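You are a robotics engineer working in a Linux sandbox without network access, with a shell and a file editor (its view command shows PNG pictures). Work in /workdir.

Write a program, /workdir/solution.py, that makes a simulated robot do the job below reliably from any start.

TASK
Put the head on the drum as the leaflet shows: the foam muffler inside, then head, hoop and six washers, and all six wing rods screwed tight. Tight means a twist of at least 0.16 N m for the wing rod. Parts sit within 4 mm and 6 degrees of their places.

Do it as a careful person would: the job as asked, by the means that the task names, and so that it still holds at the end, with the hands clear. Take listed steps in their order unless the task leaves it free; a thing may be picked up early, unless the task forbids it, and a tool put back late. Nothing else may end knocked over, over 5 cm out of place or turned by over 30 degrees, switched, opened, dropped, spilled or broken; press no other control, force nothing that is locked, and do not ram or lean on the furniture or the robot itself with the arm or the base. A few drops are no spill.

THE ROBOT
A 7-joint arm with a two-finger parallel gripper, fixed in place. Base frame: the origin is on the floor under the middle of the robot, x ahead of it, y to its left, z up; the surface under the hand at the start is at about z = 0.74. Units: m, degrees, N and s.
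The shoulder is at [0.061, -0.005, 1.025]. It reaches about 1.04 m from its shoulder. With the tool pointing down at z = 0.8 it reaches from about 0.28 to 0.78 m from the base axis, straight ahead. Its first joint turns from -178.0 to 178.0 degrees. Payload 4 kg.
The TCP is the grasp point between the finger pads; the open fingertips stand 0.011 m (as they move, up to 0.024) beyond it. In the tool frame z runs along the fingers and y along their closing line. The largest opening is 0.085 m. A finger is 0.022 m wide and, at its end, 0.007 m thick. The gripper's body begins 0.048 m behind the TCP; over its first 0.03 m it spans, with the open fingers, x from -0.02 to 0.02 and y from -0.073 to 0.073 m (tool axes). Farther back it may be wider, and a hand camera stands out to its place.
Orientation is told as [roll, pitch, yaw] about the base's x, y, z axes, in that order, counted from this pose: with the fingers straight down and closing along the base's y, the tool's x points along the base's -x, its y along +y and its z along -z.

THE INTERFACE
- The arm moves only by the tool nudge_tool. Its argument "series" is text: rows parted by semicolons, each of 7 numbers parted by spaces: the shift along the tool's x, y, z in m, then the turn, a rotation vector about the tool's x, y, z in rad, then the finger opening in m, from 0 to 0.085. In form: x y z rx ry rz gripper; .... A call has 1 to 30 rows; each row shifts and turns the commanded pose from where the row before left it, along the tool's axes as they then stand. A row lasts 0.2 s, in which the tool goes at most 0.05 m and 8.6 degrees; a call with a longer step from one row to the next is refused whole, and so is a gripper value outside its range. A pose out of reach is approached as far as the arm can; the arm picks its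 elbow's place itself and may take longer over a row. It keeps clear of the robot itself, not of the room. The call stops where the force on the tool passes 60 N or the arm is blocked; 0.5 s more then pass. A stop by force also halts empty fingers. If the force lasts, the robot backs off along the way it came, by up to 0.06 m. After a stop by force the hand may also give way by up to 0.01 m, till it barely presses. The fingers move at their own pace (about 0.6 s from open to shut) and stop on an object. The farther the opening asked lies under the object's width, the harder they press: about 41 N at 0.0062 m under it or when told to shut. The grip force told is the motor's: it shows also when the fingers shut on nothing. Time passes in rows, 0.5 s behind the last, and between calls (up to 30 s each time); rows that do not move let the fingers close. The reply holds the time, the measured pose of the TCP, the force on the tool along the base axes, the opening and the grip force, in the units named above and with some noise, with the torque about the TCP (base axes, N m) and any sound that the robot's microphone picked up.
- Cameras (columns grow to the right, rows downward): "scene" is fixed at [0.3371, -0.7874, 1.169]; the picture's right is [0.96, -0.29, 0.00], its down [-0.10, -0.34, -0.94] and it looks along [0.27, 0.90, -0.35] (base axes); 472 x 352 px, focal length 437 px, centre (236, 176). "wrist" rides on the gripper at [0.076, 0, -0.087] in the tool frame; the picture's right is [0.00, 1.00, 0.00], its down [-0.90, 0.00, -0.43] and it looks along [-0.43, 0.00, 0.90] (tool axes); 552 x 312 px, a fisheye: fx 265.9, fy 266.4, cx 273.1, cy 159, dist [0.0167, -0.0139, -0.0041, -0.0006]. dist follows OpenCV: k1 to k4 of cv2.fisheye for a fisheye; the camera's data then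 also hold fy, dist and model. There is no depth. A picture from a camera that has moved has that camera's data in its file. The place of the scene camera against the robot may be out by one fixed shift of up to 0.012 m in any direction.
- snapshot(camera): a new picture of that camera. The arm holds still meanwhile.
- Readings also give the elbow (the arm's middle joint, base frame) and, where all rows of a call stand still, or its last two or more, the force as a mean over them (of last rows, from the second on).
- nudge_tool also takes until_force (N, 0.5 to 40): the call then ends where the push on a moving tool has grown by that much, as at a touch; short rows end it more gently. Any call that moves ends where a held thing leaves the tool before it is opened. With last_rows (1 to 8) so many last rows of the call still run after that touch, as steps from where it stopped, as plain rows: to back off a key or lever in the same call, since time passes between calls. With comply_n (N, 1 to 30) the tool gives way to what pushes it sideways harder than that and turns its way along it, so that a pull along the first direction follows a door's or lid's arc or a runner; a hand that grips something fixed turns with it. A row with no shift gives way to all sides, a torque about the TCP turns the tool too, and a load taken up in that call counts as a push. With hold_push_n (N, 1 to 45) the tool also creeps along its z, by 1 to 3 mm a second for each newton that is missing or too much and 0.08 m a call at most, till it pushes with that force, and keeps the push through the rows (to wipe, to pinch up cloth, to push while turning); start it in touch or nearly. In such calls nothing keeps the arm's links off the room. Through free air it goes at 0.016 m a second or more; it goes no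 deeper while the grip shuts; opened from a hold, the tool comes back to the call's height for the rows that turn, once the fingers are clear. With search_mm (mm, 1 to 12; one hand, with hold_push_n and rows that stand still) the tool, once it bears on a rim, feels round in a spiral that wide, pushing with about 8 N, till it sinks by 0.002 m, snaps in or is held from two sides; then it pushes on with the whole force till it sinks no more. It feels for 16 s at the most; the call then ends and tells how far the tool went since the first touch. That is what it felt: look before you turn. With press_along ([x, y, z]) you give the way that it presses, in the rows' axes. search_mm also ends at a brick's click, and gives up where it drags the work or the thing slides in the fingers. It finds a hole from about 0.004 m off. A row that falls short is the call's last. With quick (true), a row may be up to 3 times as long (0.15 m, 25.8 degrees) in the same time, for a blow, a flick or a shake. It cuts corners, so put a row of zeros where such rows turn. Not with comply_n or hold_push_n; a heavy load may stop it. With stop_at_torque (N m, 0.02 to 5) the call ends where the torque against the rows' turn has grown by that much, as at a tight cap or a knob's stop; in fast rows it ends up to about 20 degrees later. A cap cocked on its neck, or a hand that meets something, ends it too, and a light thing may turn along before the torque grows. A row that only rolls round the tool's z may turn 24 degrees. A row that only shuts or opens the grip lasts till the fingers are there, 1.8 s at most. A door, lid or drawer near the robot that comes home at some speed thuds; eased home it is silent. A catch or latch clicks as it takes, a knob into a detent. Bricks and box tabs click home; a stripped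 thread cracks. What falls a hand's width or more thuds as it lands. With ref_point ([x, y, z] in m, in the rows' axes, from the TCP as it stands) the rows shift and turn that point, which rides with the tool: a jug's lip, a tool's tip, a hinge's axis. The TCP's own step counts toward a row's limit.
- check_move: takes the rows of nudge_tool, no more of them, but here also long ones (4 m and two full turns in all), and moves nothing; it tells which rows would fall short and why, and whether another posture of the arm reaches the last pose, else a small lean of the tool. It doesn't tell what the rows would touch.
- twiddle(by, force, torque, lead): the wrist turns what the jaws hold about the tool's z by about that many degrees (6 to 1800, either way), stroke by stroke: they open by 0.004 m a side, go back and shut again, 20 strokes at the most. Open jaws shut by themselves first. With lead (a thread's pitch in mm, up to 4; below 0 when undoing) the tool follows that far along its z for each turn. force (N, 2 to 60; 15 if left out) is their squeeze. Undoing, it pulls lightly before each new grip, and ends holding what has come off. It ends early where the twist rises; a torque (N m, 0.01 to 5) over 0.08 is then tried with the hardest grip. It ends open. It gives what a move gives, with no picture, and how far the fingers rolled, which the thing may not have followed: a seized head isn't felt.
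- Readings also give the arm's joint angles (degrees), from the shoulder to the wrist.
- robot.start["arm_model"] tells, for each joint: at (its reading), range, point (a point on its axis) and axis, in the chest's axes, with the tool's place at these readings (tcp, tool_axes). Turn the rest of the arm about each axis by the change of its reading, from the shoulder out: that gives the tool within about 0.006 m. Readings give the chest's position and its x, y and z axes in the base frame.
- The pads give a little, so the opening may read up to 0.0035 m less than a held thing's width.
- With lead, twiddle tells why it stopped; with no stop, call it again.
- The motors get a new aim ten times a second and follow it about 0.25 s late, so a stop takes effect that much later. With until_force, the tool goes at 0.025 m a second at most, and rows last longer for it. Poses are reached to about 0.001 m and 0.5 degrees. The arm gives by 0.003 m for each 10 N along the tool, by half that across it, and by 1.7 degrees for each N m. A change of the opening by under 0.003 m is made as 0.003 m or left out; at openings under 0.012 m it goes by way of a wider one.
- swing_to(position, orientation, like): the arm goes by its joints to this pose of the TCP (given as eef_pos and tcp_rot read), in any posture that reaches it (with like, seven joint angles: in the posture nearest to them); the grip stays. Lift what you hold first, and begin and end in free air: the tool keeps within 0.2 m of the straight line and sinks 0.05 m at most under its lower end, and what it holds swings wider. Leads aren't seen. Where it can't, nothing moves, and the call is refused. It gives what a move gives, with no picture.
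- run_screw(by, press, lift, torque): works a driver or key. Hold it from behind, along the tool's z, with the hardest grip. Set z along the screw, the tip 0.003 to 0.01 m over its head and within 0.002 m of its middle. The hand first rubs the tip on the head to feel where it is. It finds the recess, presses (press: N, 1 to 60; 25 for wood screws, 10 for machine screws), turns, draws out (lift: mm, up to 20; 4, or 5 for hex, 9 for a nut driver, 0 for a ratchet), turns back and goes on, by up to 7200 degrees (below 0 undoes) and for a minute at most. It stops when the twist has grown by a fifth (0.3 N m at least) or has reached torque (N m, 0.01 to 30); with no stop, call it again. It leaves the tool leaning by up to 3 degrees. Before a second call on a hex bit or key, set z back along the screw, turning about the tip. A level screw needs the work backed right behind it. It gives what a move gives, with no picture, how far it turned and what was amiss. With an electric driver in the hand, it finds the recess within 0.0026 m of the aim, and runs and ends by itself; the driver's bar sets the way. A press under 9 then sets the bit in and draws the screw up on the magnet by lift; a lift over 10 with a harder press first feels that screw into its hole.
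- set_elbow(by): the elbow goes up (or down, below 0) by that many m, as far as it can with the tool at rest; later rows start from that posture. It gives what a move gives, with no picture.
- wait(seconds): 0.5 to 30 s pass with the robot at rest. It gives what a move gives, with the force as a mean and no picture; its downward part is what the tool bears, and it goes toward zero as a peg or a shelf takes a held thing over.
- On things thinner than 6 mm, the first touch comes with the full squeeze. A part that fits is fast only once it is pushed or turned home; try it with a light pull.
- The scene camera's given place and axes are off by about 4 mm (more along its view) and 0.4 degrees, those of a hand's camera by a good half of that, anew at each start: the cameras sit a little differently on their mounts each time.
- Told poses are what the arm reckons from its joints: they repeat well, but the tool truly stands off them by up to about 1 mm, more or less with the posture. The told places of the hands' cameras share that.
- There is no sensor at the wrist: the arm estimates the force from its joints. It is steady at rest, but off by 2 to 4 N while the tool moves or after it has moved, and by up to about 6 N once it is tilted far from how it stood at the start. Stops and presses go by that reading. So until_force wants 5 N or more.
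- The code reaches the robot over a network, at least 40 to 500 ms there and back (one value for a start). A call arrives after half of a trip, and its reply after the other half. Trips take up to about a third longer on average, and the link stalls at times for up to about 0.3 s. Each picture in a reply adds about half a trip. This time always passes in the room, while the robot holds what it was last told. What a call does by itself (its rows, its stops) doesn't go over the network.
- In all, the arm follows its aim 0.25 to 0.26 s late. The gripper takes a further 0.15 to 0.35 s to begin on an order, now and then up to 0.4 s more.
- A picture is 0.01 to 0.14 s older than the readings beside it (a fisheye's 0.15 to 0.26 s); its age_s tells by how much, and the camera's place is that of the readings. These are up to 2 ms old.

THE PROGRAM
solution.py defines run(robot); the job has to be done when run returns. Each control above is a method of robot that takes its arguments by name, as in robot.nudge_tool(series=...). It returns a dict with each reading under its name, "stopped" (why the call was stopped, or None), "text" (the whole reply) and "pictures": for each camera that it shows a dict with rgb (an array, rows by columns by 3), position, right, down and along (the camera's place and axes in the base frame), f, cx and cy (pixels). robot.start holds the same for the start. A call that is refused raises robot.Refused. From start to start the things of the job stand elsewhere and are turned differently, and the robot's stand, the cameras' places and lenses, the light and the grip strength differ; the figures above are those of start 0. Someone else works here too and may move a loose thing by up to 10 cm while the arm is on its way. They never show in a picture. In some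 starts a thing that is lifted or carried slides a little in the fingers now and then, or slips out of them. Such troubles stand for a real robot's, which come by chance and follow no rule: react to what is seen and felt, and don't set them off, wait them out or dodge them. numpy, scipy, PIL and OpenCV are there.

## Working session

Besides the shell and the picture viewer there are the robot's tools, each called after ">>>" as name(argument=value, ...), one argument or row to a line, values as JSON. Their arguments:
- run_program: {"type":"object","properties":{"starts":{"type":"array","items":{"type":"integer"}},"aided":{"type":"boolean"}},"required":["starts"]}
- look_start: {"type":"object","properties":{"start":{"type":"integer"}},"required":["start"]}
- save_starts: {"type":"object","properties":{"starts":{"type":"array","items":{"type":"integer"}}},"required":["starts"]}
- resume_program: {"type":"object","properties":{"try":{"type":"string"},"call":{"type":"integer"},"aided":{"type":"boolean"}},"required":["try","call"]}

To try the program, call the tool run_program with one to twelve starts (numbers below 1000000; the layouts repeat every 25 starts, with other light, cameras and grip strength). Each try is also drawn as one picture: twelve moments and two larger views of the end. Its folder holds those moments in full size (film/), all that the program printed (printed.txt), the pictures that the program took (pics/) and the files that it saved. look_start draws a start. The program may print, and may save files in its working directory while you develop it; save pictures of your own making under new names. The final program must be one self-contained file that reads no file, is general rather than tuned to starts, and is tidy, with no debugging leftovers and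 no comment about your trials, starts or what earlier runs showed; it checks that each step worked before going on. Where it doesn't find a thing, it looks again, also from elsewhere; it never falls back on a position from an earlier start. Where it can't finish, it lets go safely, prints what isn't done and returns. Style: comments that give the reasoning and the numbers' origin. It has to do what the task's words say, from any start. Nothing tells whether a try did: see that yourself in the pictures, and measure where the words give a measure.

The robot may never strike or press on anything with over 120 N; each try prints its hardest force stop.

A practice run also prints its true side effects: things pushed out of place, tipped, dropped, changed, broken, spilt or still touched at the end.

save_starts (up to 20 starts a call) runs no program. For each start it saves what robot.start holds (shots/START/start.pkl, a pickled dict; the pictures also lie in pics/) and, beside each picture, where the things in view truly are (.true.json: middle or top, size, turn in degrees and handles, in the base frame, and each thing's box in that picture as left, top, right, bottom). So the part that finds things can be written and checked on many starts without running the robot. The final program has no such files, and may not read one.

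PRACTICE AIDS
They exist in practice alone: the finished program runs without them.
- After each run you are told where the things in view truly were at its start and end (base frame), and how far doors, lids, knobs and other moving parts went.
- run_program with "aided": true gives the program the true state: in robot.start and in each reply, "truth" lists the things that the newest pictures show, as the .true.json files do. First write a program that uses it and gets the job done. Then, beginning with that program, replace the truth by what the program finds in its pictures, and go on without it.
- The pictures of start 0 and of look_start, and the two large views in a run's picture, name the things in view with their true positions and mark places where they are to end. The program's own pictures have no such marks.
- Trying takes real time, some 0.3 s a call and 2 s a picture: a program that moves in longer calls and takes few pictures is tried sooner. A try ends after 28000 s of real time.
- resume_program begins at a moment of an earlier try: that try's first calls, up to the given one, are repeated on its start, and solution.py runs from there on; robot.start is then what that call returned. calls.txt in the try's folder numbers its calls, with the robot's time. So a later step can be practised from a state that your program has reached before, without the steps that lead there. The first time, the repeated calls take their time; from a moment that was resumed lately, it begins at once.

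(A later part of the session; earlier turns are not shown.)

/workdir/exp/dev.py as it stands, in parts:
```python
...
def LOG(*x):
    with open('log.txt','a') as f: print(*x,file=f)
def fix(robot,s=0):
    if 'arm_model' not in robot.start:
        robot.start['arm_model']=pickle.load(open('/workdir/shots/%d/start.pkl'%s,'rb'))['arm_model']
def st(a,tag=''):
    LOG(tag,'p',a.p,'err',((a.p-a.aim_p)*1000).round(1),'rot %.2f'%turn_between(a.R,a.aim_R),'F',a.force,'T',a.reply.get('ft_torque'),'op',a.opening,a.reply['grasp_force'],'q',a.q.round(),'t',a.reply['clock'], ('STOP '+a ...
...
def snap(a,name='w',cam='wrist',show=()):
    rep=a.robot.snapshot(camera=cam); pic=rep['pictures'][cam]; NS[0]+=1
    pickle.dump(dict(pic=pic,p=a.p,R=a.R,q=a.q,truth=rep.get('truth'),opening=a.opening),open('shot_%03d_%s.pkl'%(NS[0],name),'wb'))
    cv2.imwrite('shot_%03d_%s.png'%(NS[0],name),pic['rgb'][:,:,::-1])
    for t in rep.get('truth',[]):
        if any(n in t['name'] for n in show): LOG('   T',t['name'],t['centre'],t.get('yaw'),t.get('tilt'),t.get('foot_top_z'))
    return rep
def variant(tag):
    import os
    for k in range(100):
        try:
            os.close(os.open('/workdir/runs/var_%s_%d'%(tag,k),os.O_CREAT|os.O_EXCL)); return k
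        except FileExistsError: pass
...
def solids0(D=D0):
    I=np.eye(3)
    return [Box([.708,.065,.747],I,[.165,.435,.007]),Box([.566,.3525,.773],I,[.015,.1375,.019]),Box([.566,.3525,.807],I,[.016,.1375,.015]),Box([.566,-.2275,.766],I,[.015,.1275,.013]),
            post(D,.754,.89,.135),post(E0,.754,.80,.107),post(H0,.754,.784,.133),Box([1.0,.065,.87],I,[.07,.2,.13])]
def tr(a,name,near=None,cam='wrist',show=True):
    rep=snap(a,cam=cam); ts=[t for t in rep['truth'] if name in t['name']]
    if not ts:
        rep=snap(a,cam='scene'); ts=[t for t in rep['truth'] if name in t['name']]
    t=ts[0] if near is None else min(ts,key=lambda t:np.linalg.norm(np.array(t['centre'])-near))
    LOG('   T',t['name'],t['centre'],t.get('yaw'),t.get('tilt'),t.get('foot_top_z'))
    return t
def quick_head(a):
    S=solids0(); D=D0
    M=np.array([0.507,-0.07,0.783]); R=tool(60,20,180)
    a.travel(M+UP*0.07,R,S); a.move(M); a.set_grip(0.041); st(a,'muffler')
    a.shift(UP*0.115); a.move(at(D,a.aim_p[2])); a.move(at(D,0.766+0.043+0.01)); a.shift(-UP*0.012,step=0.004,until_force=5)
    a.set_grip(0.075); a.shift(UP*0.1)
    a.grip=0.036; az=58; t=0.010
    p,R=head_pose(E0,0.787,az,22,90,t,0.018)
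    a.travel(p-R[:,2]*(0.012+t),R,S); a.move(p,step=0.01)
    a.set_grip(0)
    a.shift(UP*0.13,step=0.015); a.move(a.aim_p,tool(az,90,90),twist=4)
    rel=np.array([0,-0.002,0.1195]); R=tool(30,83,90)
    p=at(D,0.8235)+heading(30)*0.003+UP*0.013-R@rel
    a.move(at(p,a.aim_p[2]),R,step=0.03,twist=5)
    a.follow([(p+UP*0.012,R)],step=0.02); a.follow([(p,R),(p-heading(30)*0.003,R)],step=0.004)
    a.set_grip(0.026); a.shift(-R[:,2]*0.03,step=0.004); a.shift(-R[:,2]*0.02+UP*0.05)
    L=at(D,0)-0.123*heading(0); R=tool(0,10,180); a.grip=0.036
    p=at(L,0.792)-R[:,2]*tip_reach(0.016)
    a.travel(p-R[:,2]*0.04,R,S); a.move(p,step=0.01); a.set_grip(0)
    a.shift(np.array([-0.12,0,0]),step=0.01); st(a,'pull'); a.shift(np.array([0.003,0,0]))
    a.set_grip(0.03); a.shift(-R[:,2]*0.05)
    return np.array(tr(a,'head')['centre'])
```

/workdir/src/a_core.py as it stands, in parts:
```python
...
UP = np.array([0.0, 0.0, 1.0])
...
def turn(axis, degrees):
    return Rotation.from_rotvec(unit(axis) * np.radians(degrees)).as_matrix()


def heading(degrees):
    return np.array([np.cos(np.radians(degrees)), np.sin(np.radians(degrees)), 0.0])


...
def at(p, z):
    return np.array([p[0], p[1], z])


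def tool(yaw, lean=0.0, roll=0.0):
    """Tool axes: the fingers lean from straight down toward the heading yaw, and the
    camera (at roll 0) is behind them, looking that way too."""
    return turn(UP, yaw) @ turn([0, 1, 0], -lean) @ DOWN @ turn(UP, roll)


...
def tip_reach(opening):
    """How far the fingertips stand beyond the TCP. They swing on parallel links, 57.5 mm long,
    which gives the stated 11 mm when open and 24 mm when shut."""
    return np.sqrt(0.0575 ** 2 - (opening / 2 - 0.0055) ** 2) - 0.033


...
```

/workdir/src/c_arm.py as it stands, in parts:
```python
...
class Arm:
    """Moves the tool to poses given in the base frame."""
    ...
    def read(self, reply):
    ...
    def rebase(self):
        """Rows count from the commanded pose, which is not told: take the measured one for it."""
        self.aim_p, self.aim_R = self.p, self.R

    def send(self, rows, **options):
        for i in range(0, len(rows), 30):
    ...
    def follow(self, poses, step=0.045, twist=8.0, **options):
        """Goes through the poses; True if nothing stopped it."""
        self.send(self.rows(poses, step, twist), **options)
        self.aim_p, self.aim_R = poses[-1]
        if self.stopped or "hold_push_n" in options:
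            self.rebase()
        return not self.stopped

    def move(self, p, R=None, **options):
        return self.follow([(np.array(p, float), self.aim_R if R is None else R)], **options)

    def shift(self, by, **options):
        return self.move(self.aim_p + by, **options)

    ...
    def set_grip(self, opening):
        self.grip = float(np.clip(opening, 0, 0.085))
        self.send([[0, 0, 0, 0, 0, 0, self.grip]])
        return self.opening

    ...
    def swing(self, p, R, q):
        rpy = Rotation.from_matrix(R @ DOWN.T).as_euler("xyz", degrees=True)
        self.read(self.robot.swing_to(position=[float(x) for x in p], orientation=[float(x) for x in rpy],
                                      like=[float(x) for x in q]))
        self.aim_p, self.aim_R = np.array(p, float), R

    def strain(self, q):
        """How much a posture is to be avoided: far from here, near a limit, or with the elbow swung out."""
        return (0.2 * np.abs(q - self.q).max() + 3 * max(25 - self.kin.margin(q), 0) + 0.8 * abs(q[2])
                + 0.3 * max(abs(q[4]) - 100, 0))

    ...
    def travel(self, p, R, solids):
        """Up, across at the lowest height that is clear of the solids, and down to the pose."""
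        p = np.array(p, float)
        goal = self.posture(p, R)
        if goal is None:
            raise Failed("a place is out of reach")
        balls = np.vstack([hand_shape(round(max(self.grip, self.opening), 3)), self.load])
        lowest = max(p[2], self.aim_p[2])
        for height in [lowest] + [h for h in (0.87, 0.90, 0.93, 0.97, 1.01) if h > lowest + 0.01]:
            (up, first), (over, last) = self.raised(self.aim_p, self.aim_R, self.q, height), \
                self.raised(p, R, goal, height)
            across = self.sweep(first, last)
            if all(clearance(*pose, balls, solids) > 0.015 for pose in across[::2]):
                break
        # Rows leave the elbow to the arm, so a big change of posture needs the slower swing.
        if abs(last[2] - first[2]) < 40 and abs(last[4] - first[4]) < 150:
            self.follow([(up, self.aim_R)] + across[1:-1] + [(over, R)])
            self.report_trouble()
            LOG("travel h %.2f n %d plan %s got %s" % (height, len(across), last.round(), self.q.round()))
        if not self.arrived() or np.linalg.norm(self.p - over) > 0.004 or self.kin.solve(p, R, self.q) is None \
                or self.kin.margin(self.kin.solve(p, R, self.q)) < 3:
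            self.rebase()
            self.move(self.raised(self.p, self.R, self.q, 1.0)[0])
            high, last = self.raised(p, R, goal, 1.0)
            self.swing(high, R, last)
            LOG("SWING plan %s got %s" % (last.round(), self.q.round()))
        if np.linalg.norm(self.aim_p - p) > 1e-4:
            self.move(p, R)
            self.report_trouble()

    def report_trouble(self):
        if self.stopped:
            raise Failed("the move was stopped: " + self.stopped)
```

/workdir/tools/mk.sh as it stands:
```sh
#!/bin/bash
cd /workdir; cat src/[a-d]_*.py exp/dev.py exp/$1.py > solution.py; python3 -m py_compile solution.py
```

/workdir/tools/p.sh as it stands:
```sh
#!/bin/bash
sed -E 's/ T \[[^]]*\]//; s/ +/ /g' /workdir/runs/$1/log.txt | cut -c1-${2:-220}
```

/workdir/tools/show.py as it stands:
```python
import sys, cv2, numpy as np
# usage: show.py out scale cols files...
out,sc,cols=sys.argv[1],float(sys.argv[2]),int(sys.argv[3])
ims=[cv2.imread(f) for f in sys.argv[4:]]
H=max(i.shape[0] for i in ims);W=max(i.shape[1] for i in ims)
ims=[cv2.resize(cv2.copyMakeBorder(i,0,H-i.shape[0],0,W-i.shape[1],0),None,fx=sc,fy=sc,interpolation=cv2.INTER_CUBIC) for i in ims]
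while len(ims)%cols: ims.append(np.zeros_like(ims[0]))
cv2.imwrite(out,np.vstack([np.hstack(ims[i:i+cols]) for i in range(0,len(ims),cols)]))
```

```bash
cd /workdir; head -12 runs/014_start0/log.txt | cut -c1-250; head -12 runs/014_start0/calls.txt | tr '\n' ';'; ls runs/014_start0/film; tail -3 runs/014_start0/calls.txt; R=runs/014_start0; python3 tools/show.py view/a.png 1.2 3 $(ls $R/film/* | head -3) $(ls $R/shot*png | tail -9 | head -9 | sed -n '1p;5p;9p')
```

```text
VAR 0.022 3
SWING plan [-22.  19.   0.  95. 158. -64. -88.] got [-20.  19.   3.  95. 157. -65. -87.]
muffler p [ 0.5063 -0.0703  0.7834] err [-0.7 -0.3  0.4] rot 0.14 F [-1.6 -0.9  1.6] T [0.11, -0.28, 0.09] op 0.0412 12.4 q [-26.  40.  -4. 110. 146. -32. -68.] t 16.8  
travel h 0.97 n 16 plan [ -0.  40.  -0. 106.  76. -54.  54.] got [-39.  66. -72. 104. 135.  -1.  25.]
SWING plan [ 7. 28. -0. 79.  1. 63. -8.] got [ 7. 28. -1. 78.  2. 64. -8.]
pull p [0.4999 0.0644 0.8161] err [ 4.1 -0.6  0. ] rot 0.54 F [ 6.  -0.8 -0.9] T [0.1, -0.04, -0.05] op 0.016 40.2 q [ 10.  31.   1. 116.   3.  22. -12.] t 68.6  
   T drum head [0.627, 0.064, 0.824] -118.0 0 [0.817, 0.83]
travel h 0.93 n 10 plan [-17.  46.   0.  58.  -0.  76.  77.] got [-22.  47. -12.  57.   9.  76.  72.]
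 p [ 0.6433 -0.1775  0.7866] err [0.6 0.4 0.2] rot 0.14 F [0.1 0.  0.5] T [-0.25, 0.07, 0.0] op 0.0236 0.1 q [-22.  56. -11.  67.  11.  58.  70.] t 80.3  
wall p [ 0.643  -0.1774  0.7865] err [0.3 0.5 0.1] rot 0.37 F [-1.1 -0.2  0.9] T [-0.02, 0.08, -0.09] op 0.0072 40.7 q [-22.  56. -11.  67.  11.  58.  70.] t 81.7  
lift p [ 0.6425 -0.177   0.9262] err [-0.2  0.9 -0.2] rot 0.46 F [ 0.4  0.3 -4.3] T [-0.04, 0.31, -0.03] op 0.0072 40.8 q [-22.  47. -12.  57.   9.  76.  72.] t 84.3  
   T drum hoop [0.735, -0.23, 0.907] -89.0 1 [0.888, 0.925]
1 0.8 s nudge_tool;2 13.0 s swing_to;3 14.4 s nudge_tool;4 15.4 s nudge_tool;5 16.8 s nudge_tool;6 18.4 s nudge_tool;7 19.5 s nudge_tool;8 21.8 s nudge_tool;9 24.0 s nudge_tool;10 25.4 s nudge_tool;11 26.6 s nudge_tool;12 30.9 s nudge_tool;00_0s.png
01_18s.png
02_24s.png
03_38s.png
04_50s.png
05_69s.png
06_76s.png
07_88s.png
08_100s.png
09_115s.png
10_122s.png
11_134s.png
76 130.4 s snapshot
77 133.7 s nudge_tool
78 133.8 s snapshot
```

View /workdir/view/a.png

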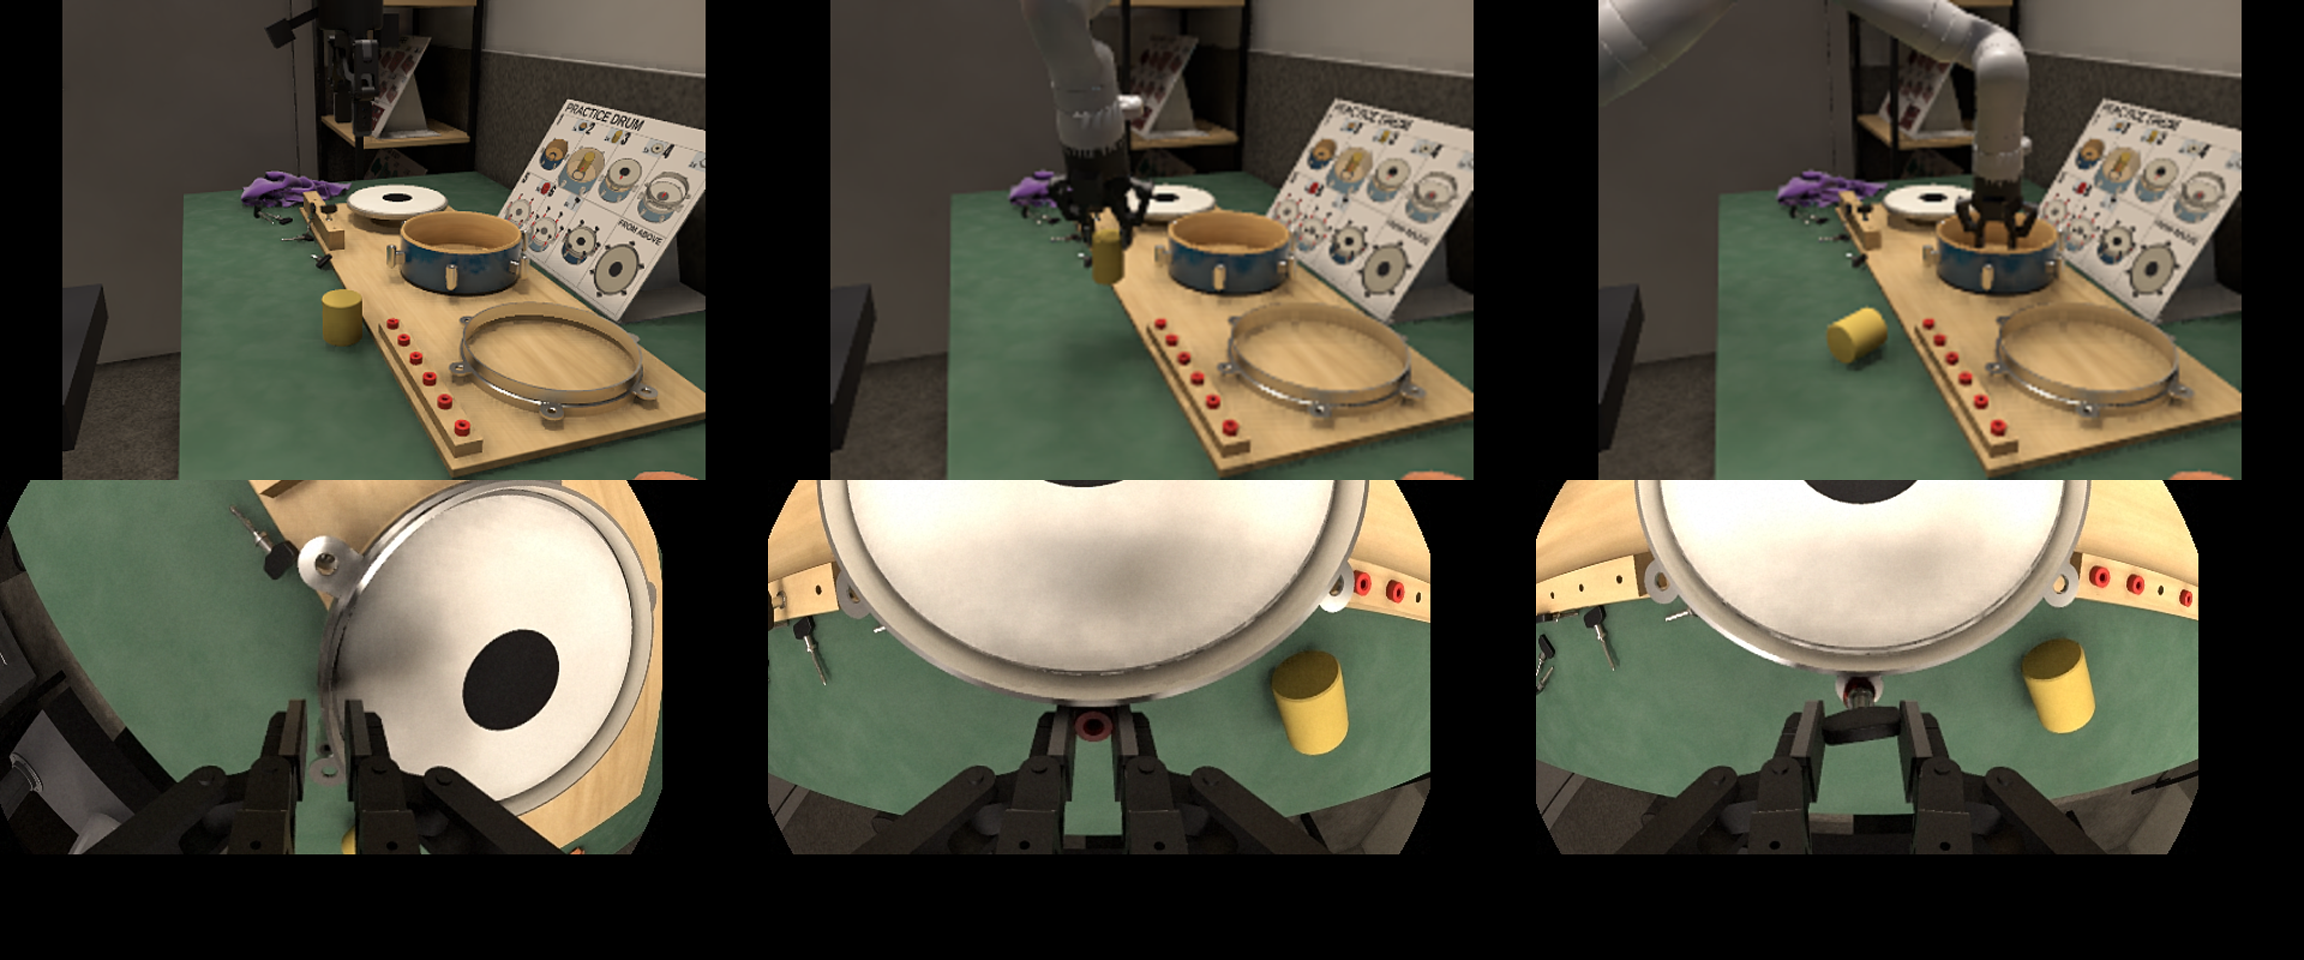

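```bash
cd /workdir; cat > exp/e11.py <<'E'
def short(t): return ' | '.join(l for l in t.split('\n') if not l.startswith(('chest','elbow','joint angles','wrist_force','eef_pos')))
def run(robot):
    fix(robot); LOG(short(robot.start['text'])); a=Arm(robot); a.grip=0
    a.set_grip(0.042); st(a,'open'); tr(a,'rod',a.p); tr(a,'hoop'); tr(a,'washer',a.p)
    for i in range(4):
        r=a.read(robot.twiddle(by=720,lead=0.8,torque=0.2,force=15)); LOG(short(r['text'])); st(a); tr(a,'rod',a.p)
E
tools/mk.sh e11
```

```text
(no output)
```

>>> resume_program(
  try="014_start0",
  call=77,
  aided=true,
)

```text
start 0: the program ran to its end; ended at 145 s after 12 calls; force stops 0; side effects: none; picture: runs/015_start0/film.png
truly, at the start (base frame, m): drum head middle [0.73, 0.36, 0.794], turned -90.0 degrees; foam muffler middle [0.507, -0.07, 0.77], turned 41.0 degrees; sleeve washer middle [0.566, -0.115, 0.773], turned -90.0 degrees; drum hoop middle [0.733, -0.23, 0.769], turned -90.0 degrees; sleeve washer middle [0.566, -0.16, 0.773], turned -90.0 degrees; sleeve washer middle [0.566, -0.25, 0.773], turned -90.0 degrees; sleeve washer middle [0.566, -0.205, 0.773], turned -90.0 degrees; sleeve washer middle [0.566, -0.295, 0.773], turned -90.0 degrees; sleeve washer middle [0.566, -0.34, 0.773], turned -90.0 degrees; wing rod middle [0.507, 0.319, 0.747], turned -74.0 degrees; wing rod middle [0.488, 0.46, 0.747], turned 39.0 degrees; wing rod middle [0.46, 0.469, 0.75], turned 120.0 degrees; wing rod middle [0.527, 0.202, 0.748], turned 19.0 degrees; wing rod middle [0.543, 0.356, 0.772], turned -91.0 degrees; wing rod middle [0.566, 0.282, 0.79], turned 0.0 degrees; drum shell middle [0.743, 0.065, 0.791], turned -90.0 degrees
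truly, at the end (base frame, m): drum head middle [0.626, 0.064, 0.824], turned -119.0 degrees; foam muffler middle [0.47, -0.104, 0.767], turned -57.0 degrees; sleeve washer middle [0.566, -0.115, 0.773], turned -90.0 degrees; drum hoop middle [0.624, 0.064, 0.829], turned -90.0 degrees; sleeve washer middle [0.566, -0.16, 0.773], turned -90.0 degrees; sleeve washer middle [0.566, -0.25, 0.773], turned -90.0 degrees; sleeve washer middle [0.509, 0.029, 0.746], turned -153.0 degrees; sleeve washer middle [0.566, -0.295, 0.773], turned -90.0 degrees; sleeve washer middle [0.566, -0.34, 0.773], turned -90.0 degrees; wing rod middle [0.507, 0.319, 0.747], turned -74.0 degrees; wing rod middle [0.488, 0.46, 0.747], turned 39.0 degrees; wing rod middle [0.46, 0.469, 0.75], turned 120.0 degrees; wing rod middle [0.527, 0.202, 0.748], turned 18.0 degrees; wing rod middle [0.543, 0.356, 0.772], turned -91.0 degrees; wing rod middle [0.513, 0.047, 0.844], turned 53.0 degrees; drum shell middle [0.627, 0.064, 0.791], turned -90.0 degrees
```

```bash
cd /workdir; tools/p.sh 015_start0 700
```

```text
clock: 133.7 | tcp_rot: [0.0, 0.2, -180.0] | ft_torque: [0.06, 0.07, 0.01] | opening: 0.0329 | grasp_force: 41.0 | joints allow a turn about the tool's z of: [220.0, -240.0] | stopped in row 13: the force on the tool changed by as much as was asked; the commanded pose now lies on the row's line, as far along as the tool got
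open p [0.5064 0.0624 0.8864] err [-0.8 -0.9 -0.6] rot 0.00 F [ 0. -0.3 0.1] op 0.042 0.1 q [ 8. 29. 0. 100. -0. 51. -8.] t 134.7 
 T wing rod [0.511, 0.061, 0.842] 91.0 30 [0.806, 0.878]
 T drum hoop [0.624, 0.064, 0.829] -90.0 0 [0.814, 0.844]
 T sleeve washer [0.502, 0.064, 0.835] -110.0 76 [0.825, 0.844]
clock: 138.0 | tcp_rot: [0.0, 0.2, -180.0] | mean force: [0.01, -0.33, 0.05] | ft_torque: [-0.02, 0.13, -0.11] | opening: 0.0 | grasp_force: 32.8 | fingers rolled: 0.0 | strokes: 0 | stopped: the jaws are shut, and hold nothing
 p [0.5065 0.0624 0.8867] err [-0.7 -0.9 -0.3] rot 0.00 F [ 0. -0.3 0.1] op 0.0 32.8 q [ 8. 29. 0. 100. -0. 51. -8.] t 138.0 STOP the jaws are shut, and hold nothing 
 T wing rod [0.513, 0.047, 0.844] 53.0 48 [0.812, 0.876]
clock: 140.2 | tcp_rot: [0.0, 0.2, -180.0] | mean force: [0.03, -0.32, 0.04] | ft_torque: [-0.02, 0.15, -0.11] | opening: 0.0 | grasp_force: 32.7 | fingers rolled: 0.0 | strokes: 0 | stopped: the jaws are shut, and hold nothing
 p [0.5065 0.0624 0.8867] err [-0.7 -0.9 -0.3] rot 0.00 F [ 0. -0.3 0. ] op 0.0 32.7 q [ 8. 29. 0. 100. -0. 51. -8.] t 140.2 STOP the jaws are shut, and hold nothing 
 T wing rod [0.513, 0.047, 0.844] 53.0 48 [0.812, 0.876]
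clock: 142.5 | tcp_rot: [0.0, 0.2, -180.0] | mean force: [0.04, -0.33, 0.05] | ft_torque: [-0.04, 0.14, -0.11] | opening: 0.0 | grasp_force: 32.8 | fingers rolled: 0.0 | strokes: 0 | stopped: the jaws are shut, and hold nothing
 p [0.5065 0.0624 0.8867] err [-0.7 -0.9 -0.3] rot 0.00 F [ 0. -0.3 0.1] op 0.0 32.8 q [ 8. 29. 0. 100. -0. 51. -8.] t 142.5 STOP the jaws are shut, and hold nothing 
 T wing rod [0.513, 0.047, 0.844] 53.0 48 [0.812, 0.876]
clock: 144.8 | tcp_rot: [0.0, 0.2, -180.0] | mean force: [0.03, -0.35, 0.05] | ft_torque: [-0.02, 0.13, -0.13] | opening: 0.0 | grasp_force: 32.5 | fingers rolled: 0.0 | strokes: 0 | stopped: the jaws are shut, and hold nothing
 p [0.5065 0.0624 0.8867] err [-0.7 -0.9 -0.3] rot 0.00 F [ 0. -0.3 0. ] op 0.0 32.5 q [ 8. 29. 0. 100. -0. 51. -8.] t 144.8 STOP the jaws are shut, and hold nothing 
 T wing rod [0.513, 0.047, 0.844] 53.0 48 [0.812, 0.876]
```

```bash
cd /workdir; python3 - <<'E'
s=open('src/c_arm.py').read()
s=s.replace('''        self.aim_p, self.aim_R = self.p, self.R

    def send''','''        self.aim_p, self.aim_R, self.samples = self.p, self.R, 1

    def refine(self):
        """In free air the arm comes to rest within about 0.7 mm of its commanded pose, now on this
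        side and now on that, so a running mean of the readings finds that pose."""
        self.samples = min(self.samples + 1, 4)
        spin = Rotation.from_matrix(self.aim_R.T @ self.R).as_rotvec()
        self.aim_p = self.aim_p + (self.p - self.aim_p) / self.samples
        self.aim_R = self.aim_R @ Rotation.from_rotvec(spin / self.samples).as_matrix()

    def send''')
s=s.replace('''        self.aim_p, self.aim_R = np.array(p, float), R

    def strain''','''        self.aim_p, self.aim_R, self.samples = np.array(p, float), R, 4

    def strain''')
s=s.replace("0.3 * max(abs(q[4]) - 100, 0))","0.6 * max(abs(q[4]) - 90, 0) + 2 * max(20 - abs(q[5]), 0))")
s=s.replace('''            self.swing(high, R, last)
''','''            self.swing(high, R, last)
            self.move(over)
''')
s=s.replace('''        if np.linalg.norm(self.aim_p - p) > 1e-4:
            self.move(p, R)
            self.report_trouble()
''','''        self.refine()
        self.move(p, R)
        self.report_trouble()
        self.refine()
''')
open('src/c_arm.py','w').write(s)
s=open('exp/dev.py').read()
s=s.replace("R=tool(60,20,180)\n    a.travel(M+UP*0.07,R,S); a.move(M); a.set_grip(0.041)","R=tool(200,0,0)\n    a.travel(M+UP*0.07,R,S); a.move(M); a.set_grip(0.045)")
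s+='''def short(t): return ' | '.join(l for l in t.split('\\n') if not l.startswith(('chest','elbow','joint angles','wrist_force','eef_pos')))
'''
open('exp/dev.py','w').write(s)
E
cat > exp/e12.py <<'E'
def run(robot):
    fix(robot); a=Arm(robot); k=variant('e12'); depth,back,flat=[(0.016,0.002,1),(0.016,0.003,0),(0.021,0.002,1),(0.021,0.003,0)][k%4]; LOG('VAR',depth,back,flat)
    S=solids0(); M=np.array([0.507,-0.07,0.783])
    for op,z in [(0.048,0.783),(0.044,0.783),(0.040,0.783),(0.046,0.773)]:
        R=tool(200); M=at(M,z); a.grip=0.08
        a.travel(M+UP*0.07,R,S); a.move(M); a.set_grip(op); o=(a.opening,a.reply['grasp_force'])
        a.shift(UP*0.03); a.follow([(a.aim_p+[-0.1,0,0],R),(a.aim_p,R)]); t=[t for t in snap(a)['truth'] if 'muff' in t['name']][0]
        LOG('muff',op,z,o,(a.opening,a.reply['grasp_force']),np.array(t['centre'])-a.p,t['tilt'],a.stopped)
        a.move(M+UP*0.001); a.set_grip(0.08); a.shift(UP*0.07)
    D=at(quick_head(a),0); S=solids0(D)
    az=150; W=H0+0.1043*heading(az); R=tool(az+90,0,0); a.grip=0.024
    p=at(W,0.784-depth+tip_reach(0.003))
    a.travel(p+UP*0.03,R,S); a.move(p,step=0.01); a.set_grip(0); st(a,'wall')
    a.shift(UP*0.14,step=0.015); t=tr(a,'hoop')
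    ax=np.cross(UP,heading(az)); lean=t['tilt']-3
    R=turn(ax,lean)@R; a.move(a.aim_p,R,twist=4); t=tr(a,'hoop')
    rel=np.array(t['centre'])-a.aim_p; LOG('rel',rel)
    c=at(D,0.829+0.104*np.sin(np.radians(t['tilt'])))-heading(az)*0.003
    p=c-rel
    a.move(at(p,a.aim_p[2]),step=0.03); a.move(p+UP*0.014,step=0.015); a.move(p,step=0.004); st(a,'down'); tr(a,'hoop')
    a.shift(heading(az)*(0.003+back),step=0.002); st(a,'back'); tr(a,'hoop')
    a.shift(-UP*0.015,step=0.002,until_force=5); st(a,'down'); tr(a,'hoop')
    a.set_grip(0.016); a.shift(-R[:,2]*0.03,step=0.01); t=tr(a,'hoop'); tr(a,'head'); sh=tr(a,'shell')
    a.grip=0.03
    E=np.array(t['centre'])+0.121*heading(180+t['yaw']+90); L=np.array(sh['centre'])+0.121*heading(180+sh['yaw']+90)
    R=tool(180); Wp=np.array([0.566,-0.205,0.7725+tip_reach(0.016)])
    a.travel(Wp+UP*0.03,R,S); a.move(Wp,step=0.01); a.set_grip(0.012)
    a.shift(UP*0.03); p=at(E,0.828+0.0025+tip_reach(0.016))
    a.travel(p+UP*0.03,R,S); a.move(p+UP*0.006,step=0.01); st(a); tr(a,'washer',p)
    a.move(p+UP*0.0005,step=0.002); st(a,'washer down'); tr(a,'washer',p); a.set_grip(0.026); a.shift(UP*0.03); w=tr(a,'washer',p)
    R=tool(180 if flat else 90); a.grip=0.02 if flat else 0.044; tr_=tip_reach(0.007 if flat else 0.032); p=np.array([0.566,0.282,0.822-0.013+tr_])
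    a.travel(p+UP*0.03,R,S); a.move(p,step=0.01); a.set_grip(0); st(a,'rod'); a.shift(UP*0.05,step=0.015); tr(a,'rod',a.p)
    off=0.065-0.013+tr_
    p=at(w['centre'],w['foot_top_z'][1]+off); R=tool(90)
    a.travel(p+UP*0.03,R,S); a.move(p+UP*0.004,step=0.01); st(a); tr(a,'rod',a.p)
    a.move(at((p+L)/2,0.815+off),step=0.003); st(a); tr(a,'rod',a.p); tr(a,'washer',p)
    a.shift(-UP*0.03,step=0.002,until_force=6); st(a,'rod down'); tr(a,'rod',a.p); LOG('tip at',a.p[2]-off)
E
tools/mk.sh e12
```

```text
(no output)
```

>>> run_program(
  starts=[0,25,50,75],
  aided=true,
)

```text
start 0: the program ran to its end; ended at 164 s after 121 calls; force stops 0; side effects: tom rod is still touched; picture: runs/016_start0/film.png
truly, at the start (base frame, m): drum head middle [0.73, 0.36, 0.794], turned -90.0 degrees; foam muffler middle [0.507, -0.07, 0.77], turned 41.0 degrees; sleeve washer middle [0.566, -0.115, 0.773], turned -90.0 degrees; drum hoop middle [0.733, -0.23, 0.769], turned -90.0 degrees; sleeve washer middle [0.566, -0.16, 0.773], turned -90.0 degrees; sleeve washer middle [0.566, -0.25, 0.773], turned -90.0 degrees; sleeve washer middle [0.566, -0.205, 0.773], turned -90.0 degrees; sleeve washer middle [0.566, -0.295, 0.773], turned -90.0 degrees; sleeve washer middle [0.566, -0.34, 0.773], turned -90.0 degrees; wing rod middle [0.507, 0.319, 0.747], turned -74.0 degrees; wing rod middle [0.488, 0.46, 0.747], turned 39.0 degrees; wing rod middle [0.46, 0.469, 0.75], turned 120.0 degrees; wing rod middle [0.527, 0.202, 0.748], turned 19.0 degrees; wing rod middle [0.543, 0.356, 0.772], turned -91.0 degrees; wing rod middle [0.566, 0.282, 0.79], turned 0.0 degrees; drum shell middle [0.743, 0.065, 0.791], turned -90.0 degrees
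truly, at the end (base frame, m): drum head middle [0.629, 0.065, 0.824], turned -118.0 degrees; sleeve washer middle [0.566, -0.115, 0.773], turned -90.0 degrees; drum hoop middle [0.628, 0.066, 0.829], turned -90.0 degrees; sleeve washer middle [0.566, -0.16, 0.773], turned -90.0 degrees; sleeve washer middle [0.566, -0.25, 0.773], turned -90.0 degrees; sleeve washer middle [0.508, 0.065, 0.831], turned -91.0 degrees; sleeve washer middle [0.566, -0.295, 0.773], turned -90.0 degrees; sleeve washer middle [0.566, -0.34, 0.773], turned -90.0 degrees; wing rod middle [0.507, 0.319, 0.747], turned -74.0 degrees; wing rod middle [0.488, 0.46, 0.747], turned 39.0 degrees; wing rod middle [0.46, 0.469, 0.75], turned 120.0 degrees; wing rod middle [0.508, 0.065, 0.841], turned -90.0 degrees; drum shell middle [0.629, 0.065, 0.791], turned -90.0 degrees; drum work board middle [0.708, 0.065, 0.769], turned -90.0 degrees

start 25: the program ran to its end; ended at 160 s after 121 calls; force stops 0; side effects: tom rod is still touched; picture: runs/016_start25/film.png
truly, at the start (base frame, m): drum head middle [0.73, 0.36, 0.794], turned -90.0 degrees; foam muffler middle [0.507, -0.07, 0.77], turned 41.0 degrees; sleeve washer middle [0.566, -0.115, 0.773], turned -90.0 degrees; drum hoop middle [0.733, -0.23, 0.769], turned -90.0 degrees; sleeve washer middle [0.566, -0.16, 0.773], turned -90.0 degrees; sleeve washer middle [0.566, -0.25, 0.773], turned -90.0 degrees; sleeve washer middle [0.566, -0.205, 0.773], turned -90.0 degrees; sleeve washer middle [0.566, -0.295, 0.773], turned -90.0 degrees; sleeve washer middle [0.566, -0.34, 0.773], turned -90.0 degrees; wing rod middle [0.506, 0.319, 0.747], turned -73.0 degrees; wing rod middle [0.488, 0.46,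 0.747], turned 39.0 degrees; wing rod middle [0.46, 0.469, 0.75], turned 120.0 degrees; wing rod middle [0.527, 0.203, 0.748], turned 19.0 degrees; wing rod middle [0.543, 0.356, 0.772], turned -91.0 degrees; wing rod middle [0.566, 0.282, 0.79], turned 0.0 degrees; drum shell middle [0.743, 0.065, 0.791], turned -90.0 degrees
truly, at the end (base frame, m): drum head middle [0.629, 0.068, 0.824], turned -119.0 degrees; foam muffler middle [0.482, -0.025, 0.767], turned 92.0 degrees; sleeve washer middle [0.566, -0.115, 0.773], turned -90.0 degrees; drum hoop middle [0.629, 0.068, 0.829], turned -89.0 degrees; sleeve washer middle [0.566, -0.16, 0.773], turned -90.0 degrees; sleeve washer middle [0.566, -0.25, 0.773], turned -90.0 degrees; sleeve washer middle [0.507, 0.067, 0.831], turned -89.0 degrees; sleeve washer middle [0.566, -0.295, 0.773], turned -90.0 degrees; sleeve washer middle [0.566, -0.34, 0.773], turned -90.0 degrees; wing rod middle [0.506, 0.319, 0.747], turned -73.0 degrees; wing rod middle [0.488, 0.46, 0.747], turned 39.0 degrees; wing rod middle [0.46, 0.469, 0.75], turned 120.0 degrees; wing rod middle [0.527, 0.203, 0.748], turned 18.0 degrees; wing rod middle [0.543, 0.356, 0.772], turned -91.0 degrees; wing rod middle [0.507, 0.067, 0.841], turned -90.0 degrees; drum shell middle [0.628, 0.066, 0.791], turned -90.0 degrees

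start 50: the program ran to its end; ended at 163 s after 123 calls; force stops 0; side effects: tom rod is still touched; picture: runs/016_start50/film.png
truly, at the start (base frame, m): drum head middle [0.73, 0.36, 0.794], turned -90.0 degrees; foam muffler middle [0.507, -0.07, 0.77], turned 41.0 degrees; sleeve washer middle [0.566, -0.115, 0.773], turned -90.0 degrees; drum hoop middle [0.733, -0.23, 0.769], turned -90.0 degrees; sleeve washer middle [0.566, -0.16, 0.773], turned -90.0 degrees; sleeve washer middle [0.566, -0.25, 0.773], turned -90.0 degrees; sleeve washer middle [0.566, -0.205, 0.773], turned -90.0 degrees; sleeve washer middle [0.566, -0.295, 0.773], turned -90.0 degrees; sleeve washer middle [0.566, -0.34, 0.773], turned -90.0 degrees; wing rod middle [0.507, 0.319, 0.747], turned -74.0 degrees; wing rod middle [0.488, 0.46, 0.747], turned 39.0 degrees; wing rod middle [0.46, 0.469, 0.75], turned 120.0 degrees; wing rod middle [0.527, 0.202, 0.748], turned 19.0 degrees; wing rod middle [0.543, 0.356, 0.772], turned -91.0 degrees; wing rod middle [0.566, 0.282, 0.79], turned 0.0 degrees; drum work board middle [0.708, 0.065, 0.769], turned -90.0 degrees
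truly, at the end (base frame, m): drum head middle [0.628, 0.067, 0.824], turned -118.0 degrees; sleeve washer middle [0.566, -0.115, 0.773], turned -90.0 degrees; drum hoop middle [0.628, 0.067, 0.829], turned -90.0 degrees; sleeve washer middle [0.566, -0.16, 0.773], turned -90.0 degrees; sleeve washer middle [0.566, -0.25, 0.773], turned -90.0 degrees; sleeve washer middle [0.507, 0.066, 0.831], turned -84.0 degrees; sleeve washer middle [0.566, -0.295, 0.773], turned -90.0 degrees; sleeve washer middle [0.566, -0.34, 0.773], turned -90.0 degrees; wing rod middle [0.507, 0.319, 0.747], turned -74.0 degrees; wing rod middle [0.488, 0.46, 0.747], turned 39.0 degrees; wing rod middle [0.46, 0.469, 0.75], turned 120.0 degrees; wing rod middle [0.527, 0.202, 0.748], turned 18.0 degrees; wing rod middle [0.543, 0.356, 0.772], turned -91.0 degrees; wing rod middle [0.507, 0.066, 0.841], turned 0.0 degrees; drum shell middle [0.628, 0.066, 0.791], turned -90.0 degrees; drum work board middle [0.708, 0.065, 0.769], turned -90.0 degrees

start 75: the program ran to its end; ended at 171 s after 123 calls; force stops 0; side effects: tom rod is still touched; picture: runs/016_start75/film.png
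truly, at the start (base frame, m): drum head middle [0.73, 0.36, 0.794], turned -90.0 degrees; foam muffler middle [0.507, -0.07, 0.77], turned 41.0 degrees; sleeve washer middle [0.566, -0.115, 0.773], turned -90.0 degrees; drum hoop middle [0.733, -0.23, 0.769], turned -90.0 degrees; sleeve washer middle [0.566, -0.16, 0.773], turned -90.0 degrees; sleeve washer middle [0.566, -0.25, 0.773], turned -90.0 degrees; sleeve washer middle [0.566, -0.205, 0.773], turned -90.0 degrees; sleeve washer middle [0.566, -0.295, 0.773], turned -90.0 degrees; sleeve washer middle [0.566, -0.34, 0.773], turned -90.0 degrees; wing rod middle [0.507, 0.319, 0.747], turned -74.0 degrees; wing rod middle [0.488, 0.46, 0.747], turned 39.0 degrees; wing rod middle [0.46, 0.469, 0.75], turned 120.0 degrees; wing rod middle [0.527, 0.202, 0.748], turned 19.0 degrees; wing rod middle [0.543, 0.356, 0.772], turned -91.0 degrees; wing rod middle [0.566, 0.282, 0.79], turned 0.0 degrees
truly, at the end (base frame, m): drum head middle [0.628, 0.065, 0.824], turned -117.0 degrees; sleeve washer middle [0.566, -0.115, 0.773], turned -90.0 degrees; drum hoop middle [0.628, 0.065, 0.829], turned -90.0 degrees; sleeve washer middle [0.566, -0.16, 0.773], turned -90.0 degrees; sleeve washer middle [0.566, -0.25, 0.773], turned -90.0 degrees; sleeve washer middle [0.507, 0.064, 0.831], turned -86.0 degrees; sleeve washer middle [0.566, -0.295, 0.773], turned -90.0 degrees; sleeve washer middle [0.566, -0.34, 0.773], turned -90.0 degrees; wing rod middle [0.507, 0.319, 0.747], turned -74.0 degrees; wing rod middle [0.488, 0.46, 0.747], turned 39.0 degrees; wing rod middle [0.46, 0.469, 0.75], turned 120.0 degrees; wing rod middle [0.527, 0.202, 0.748], turned 18.0 degrees; wing rod middle [0.543, 0.356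, 0.772], turned -91.0 degrees; wing rod middle [0.508, 0.064, 0.841], turned 0.0 degrees; drum shell middle [0.629, 0.064, 0.791], turned -90.0 degrees; drum work board middle [0.708, 0.065, 0.769], turned -90.0 degrees
```

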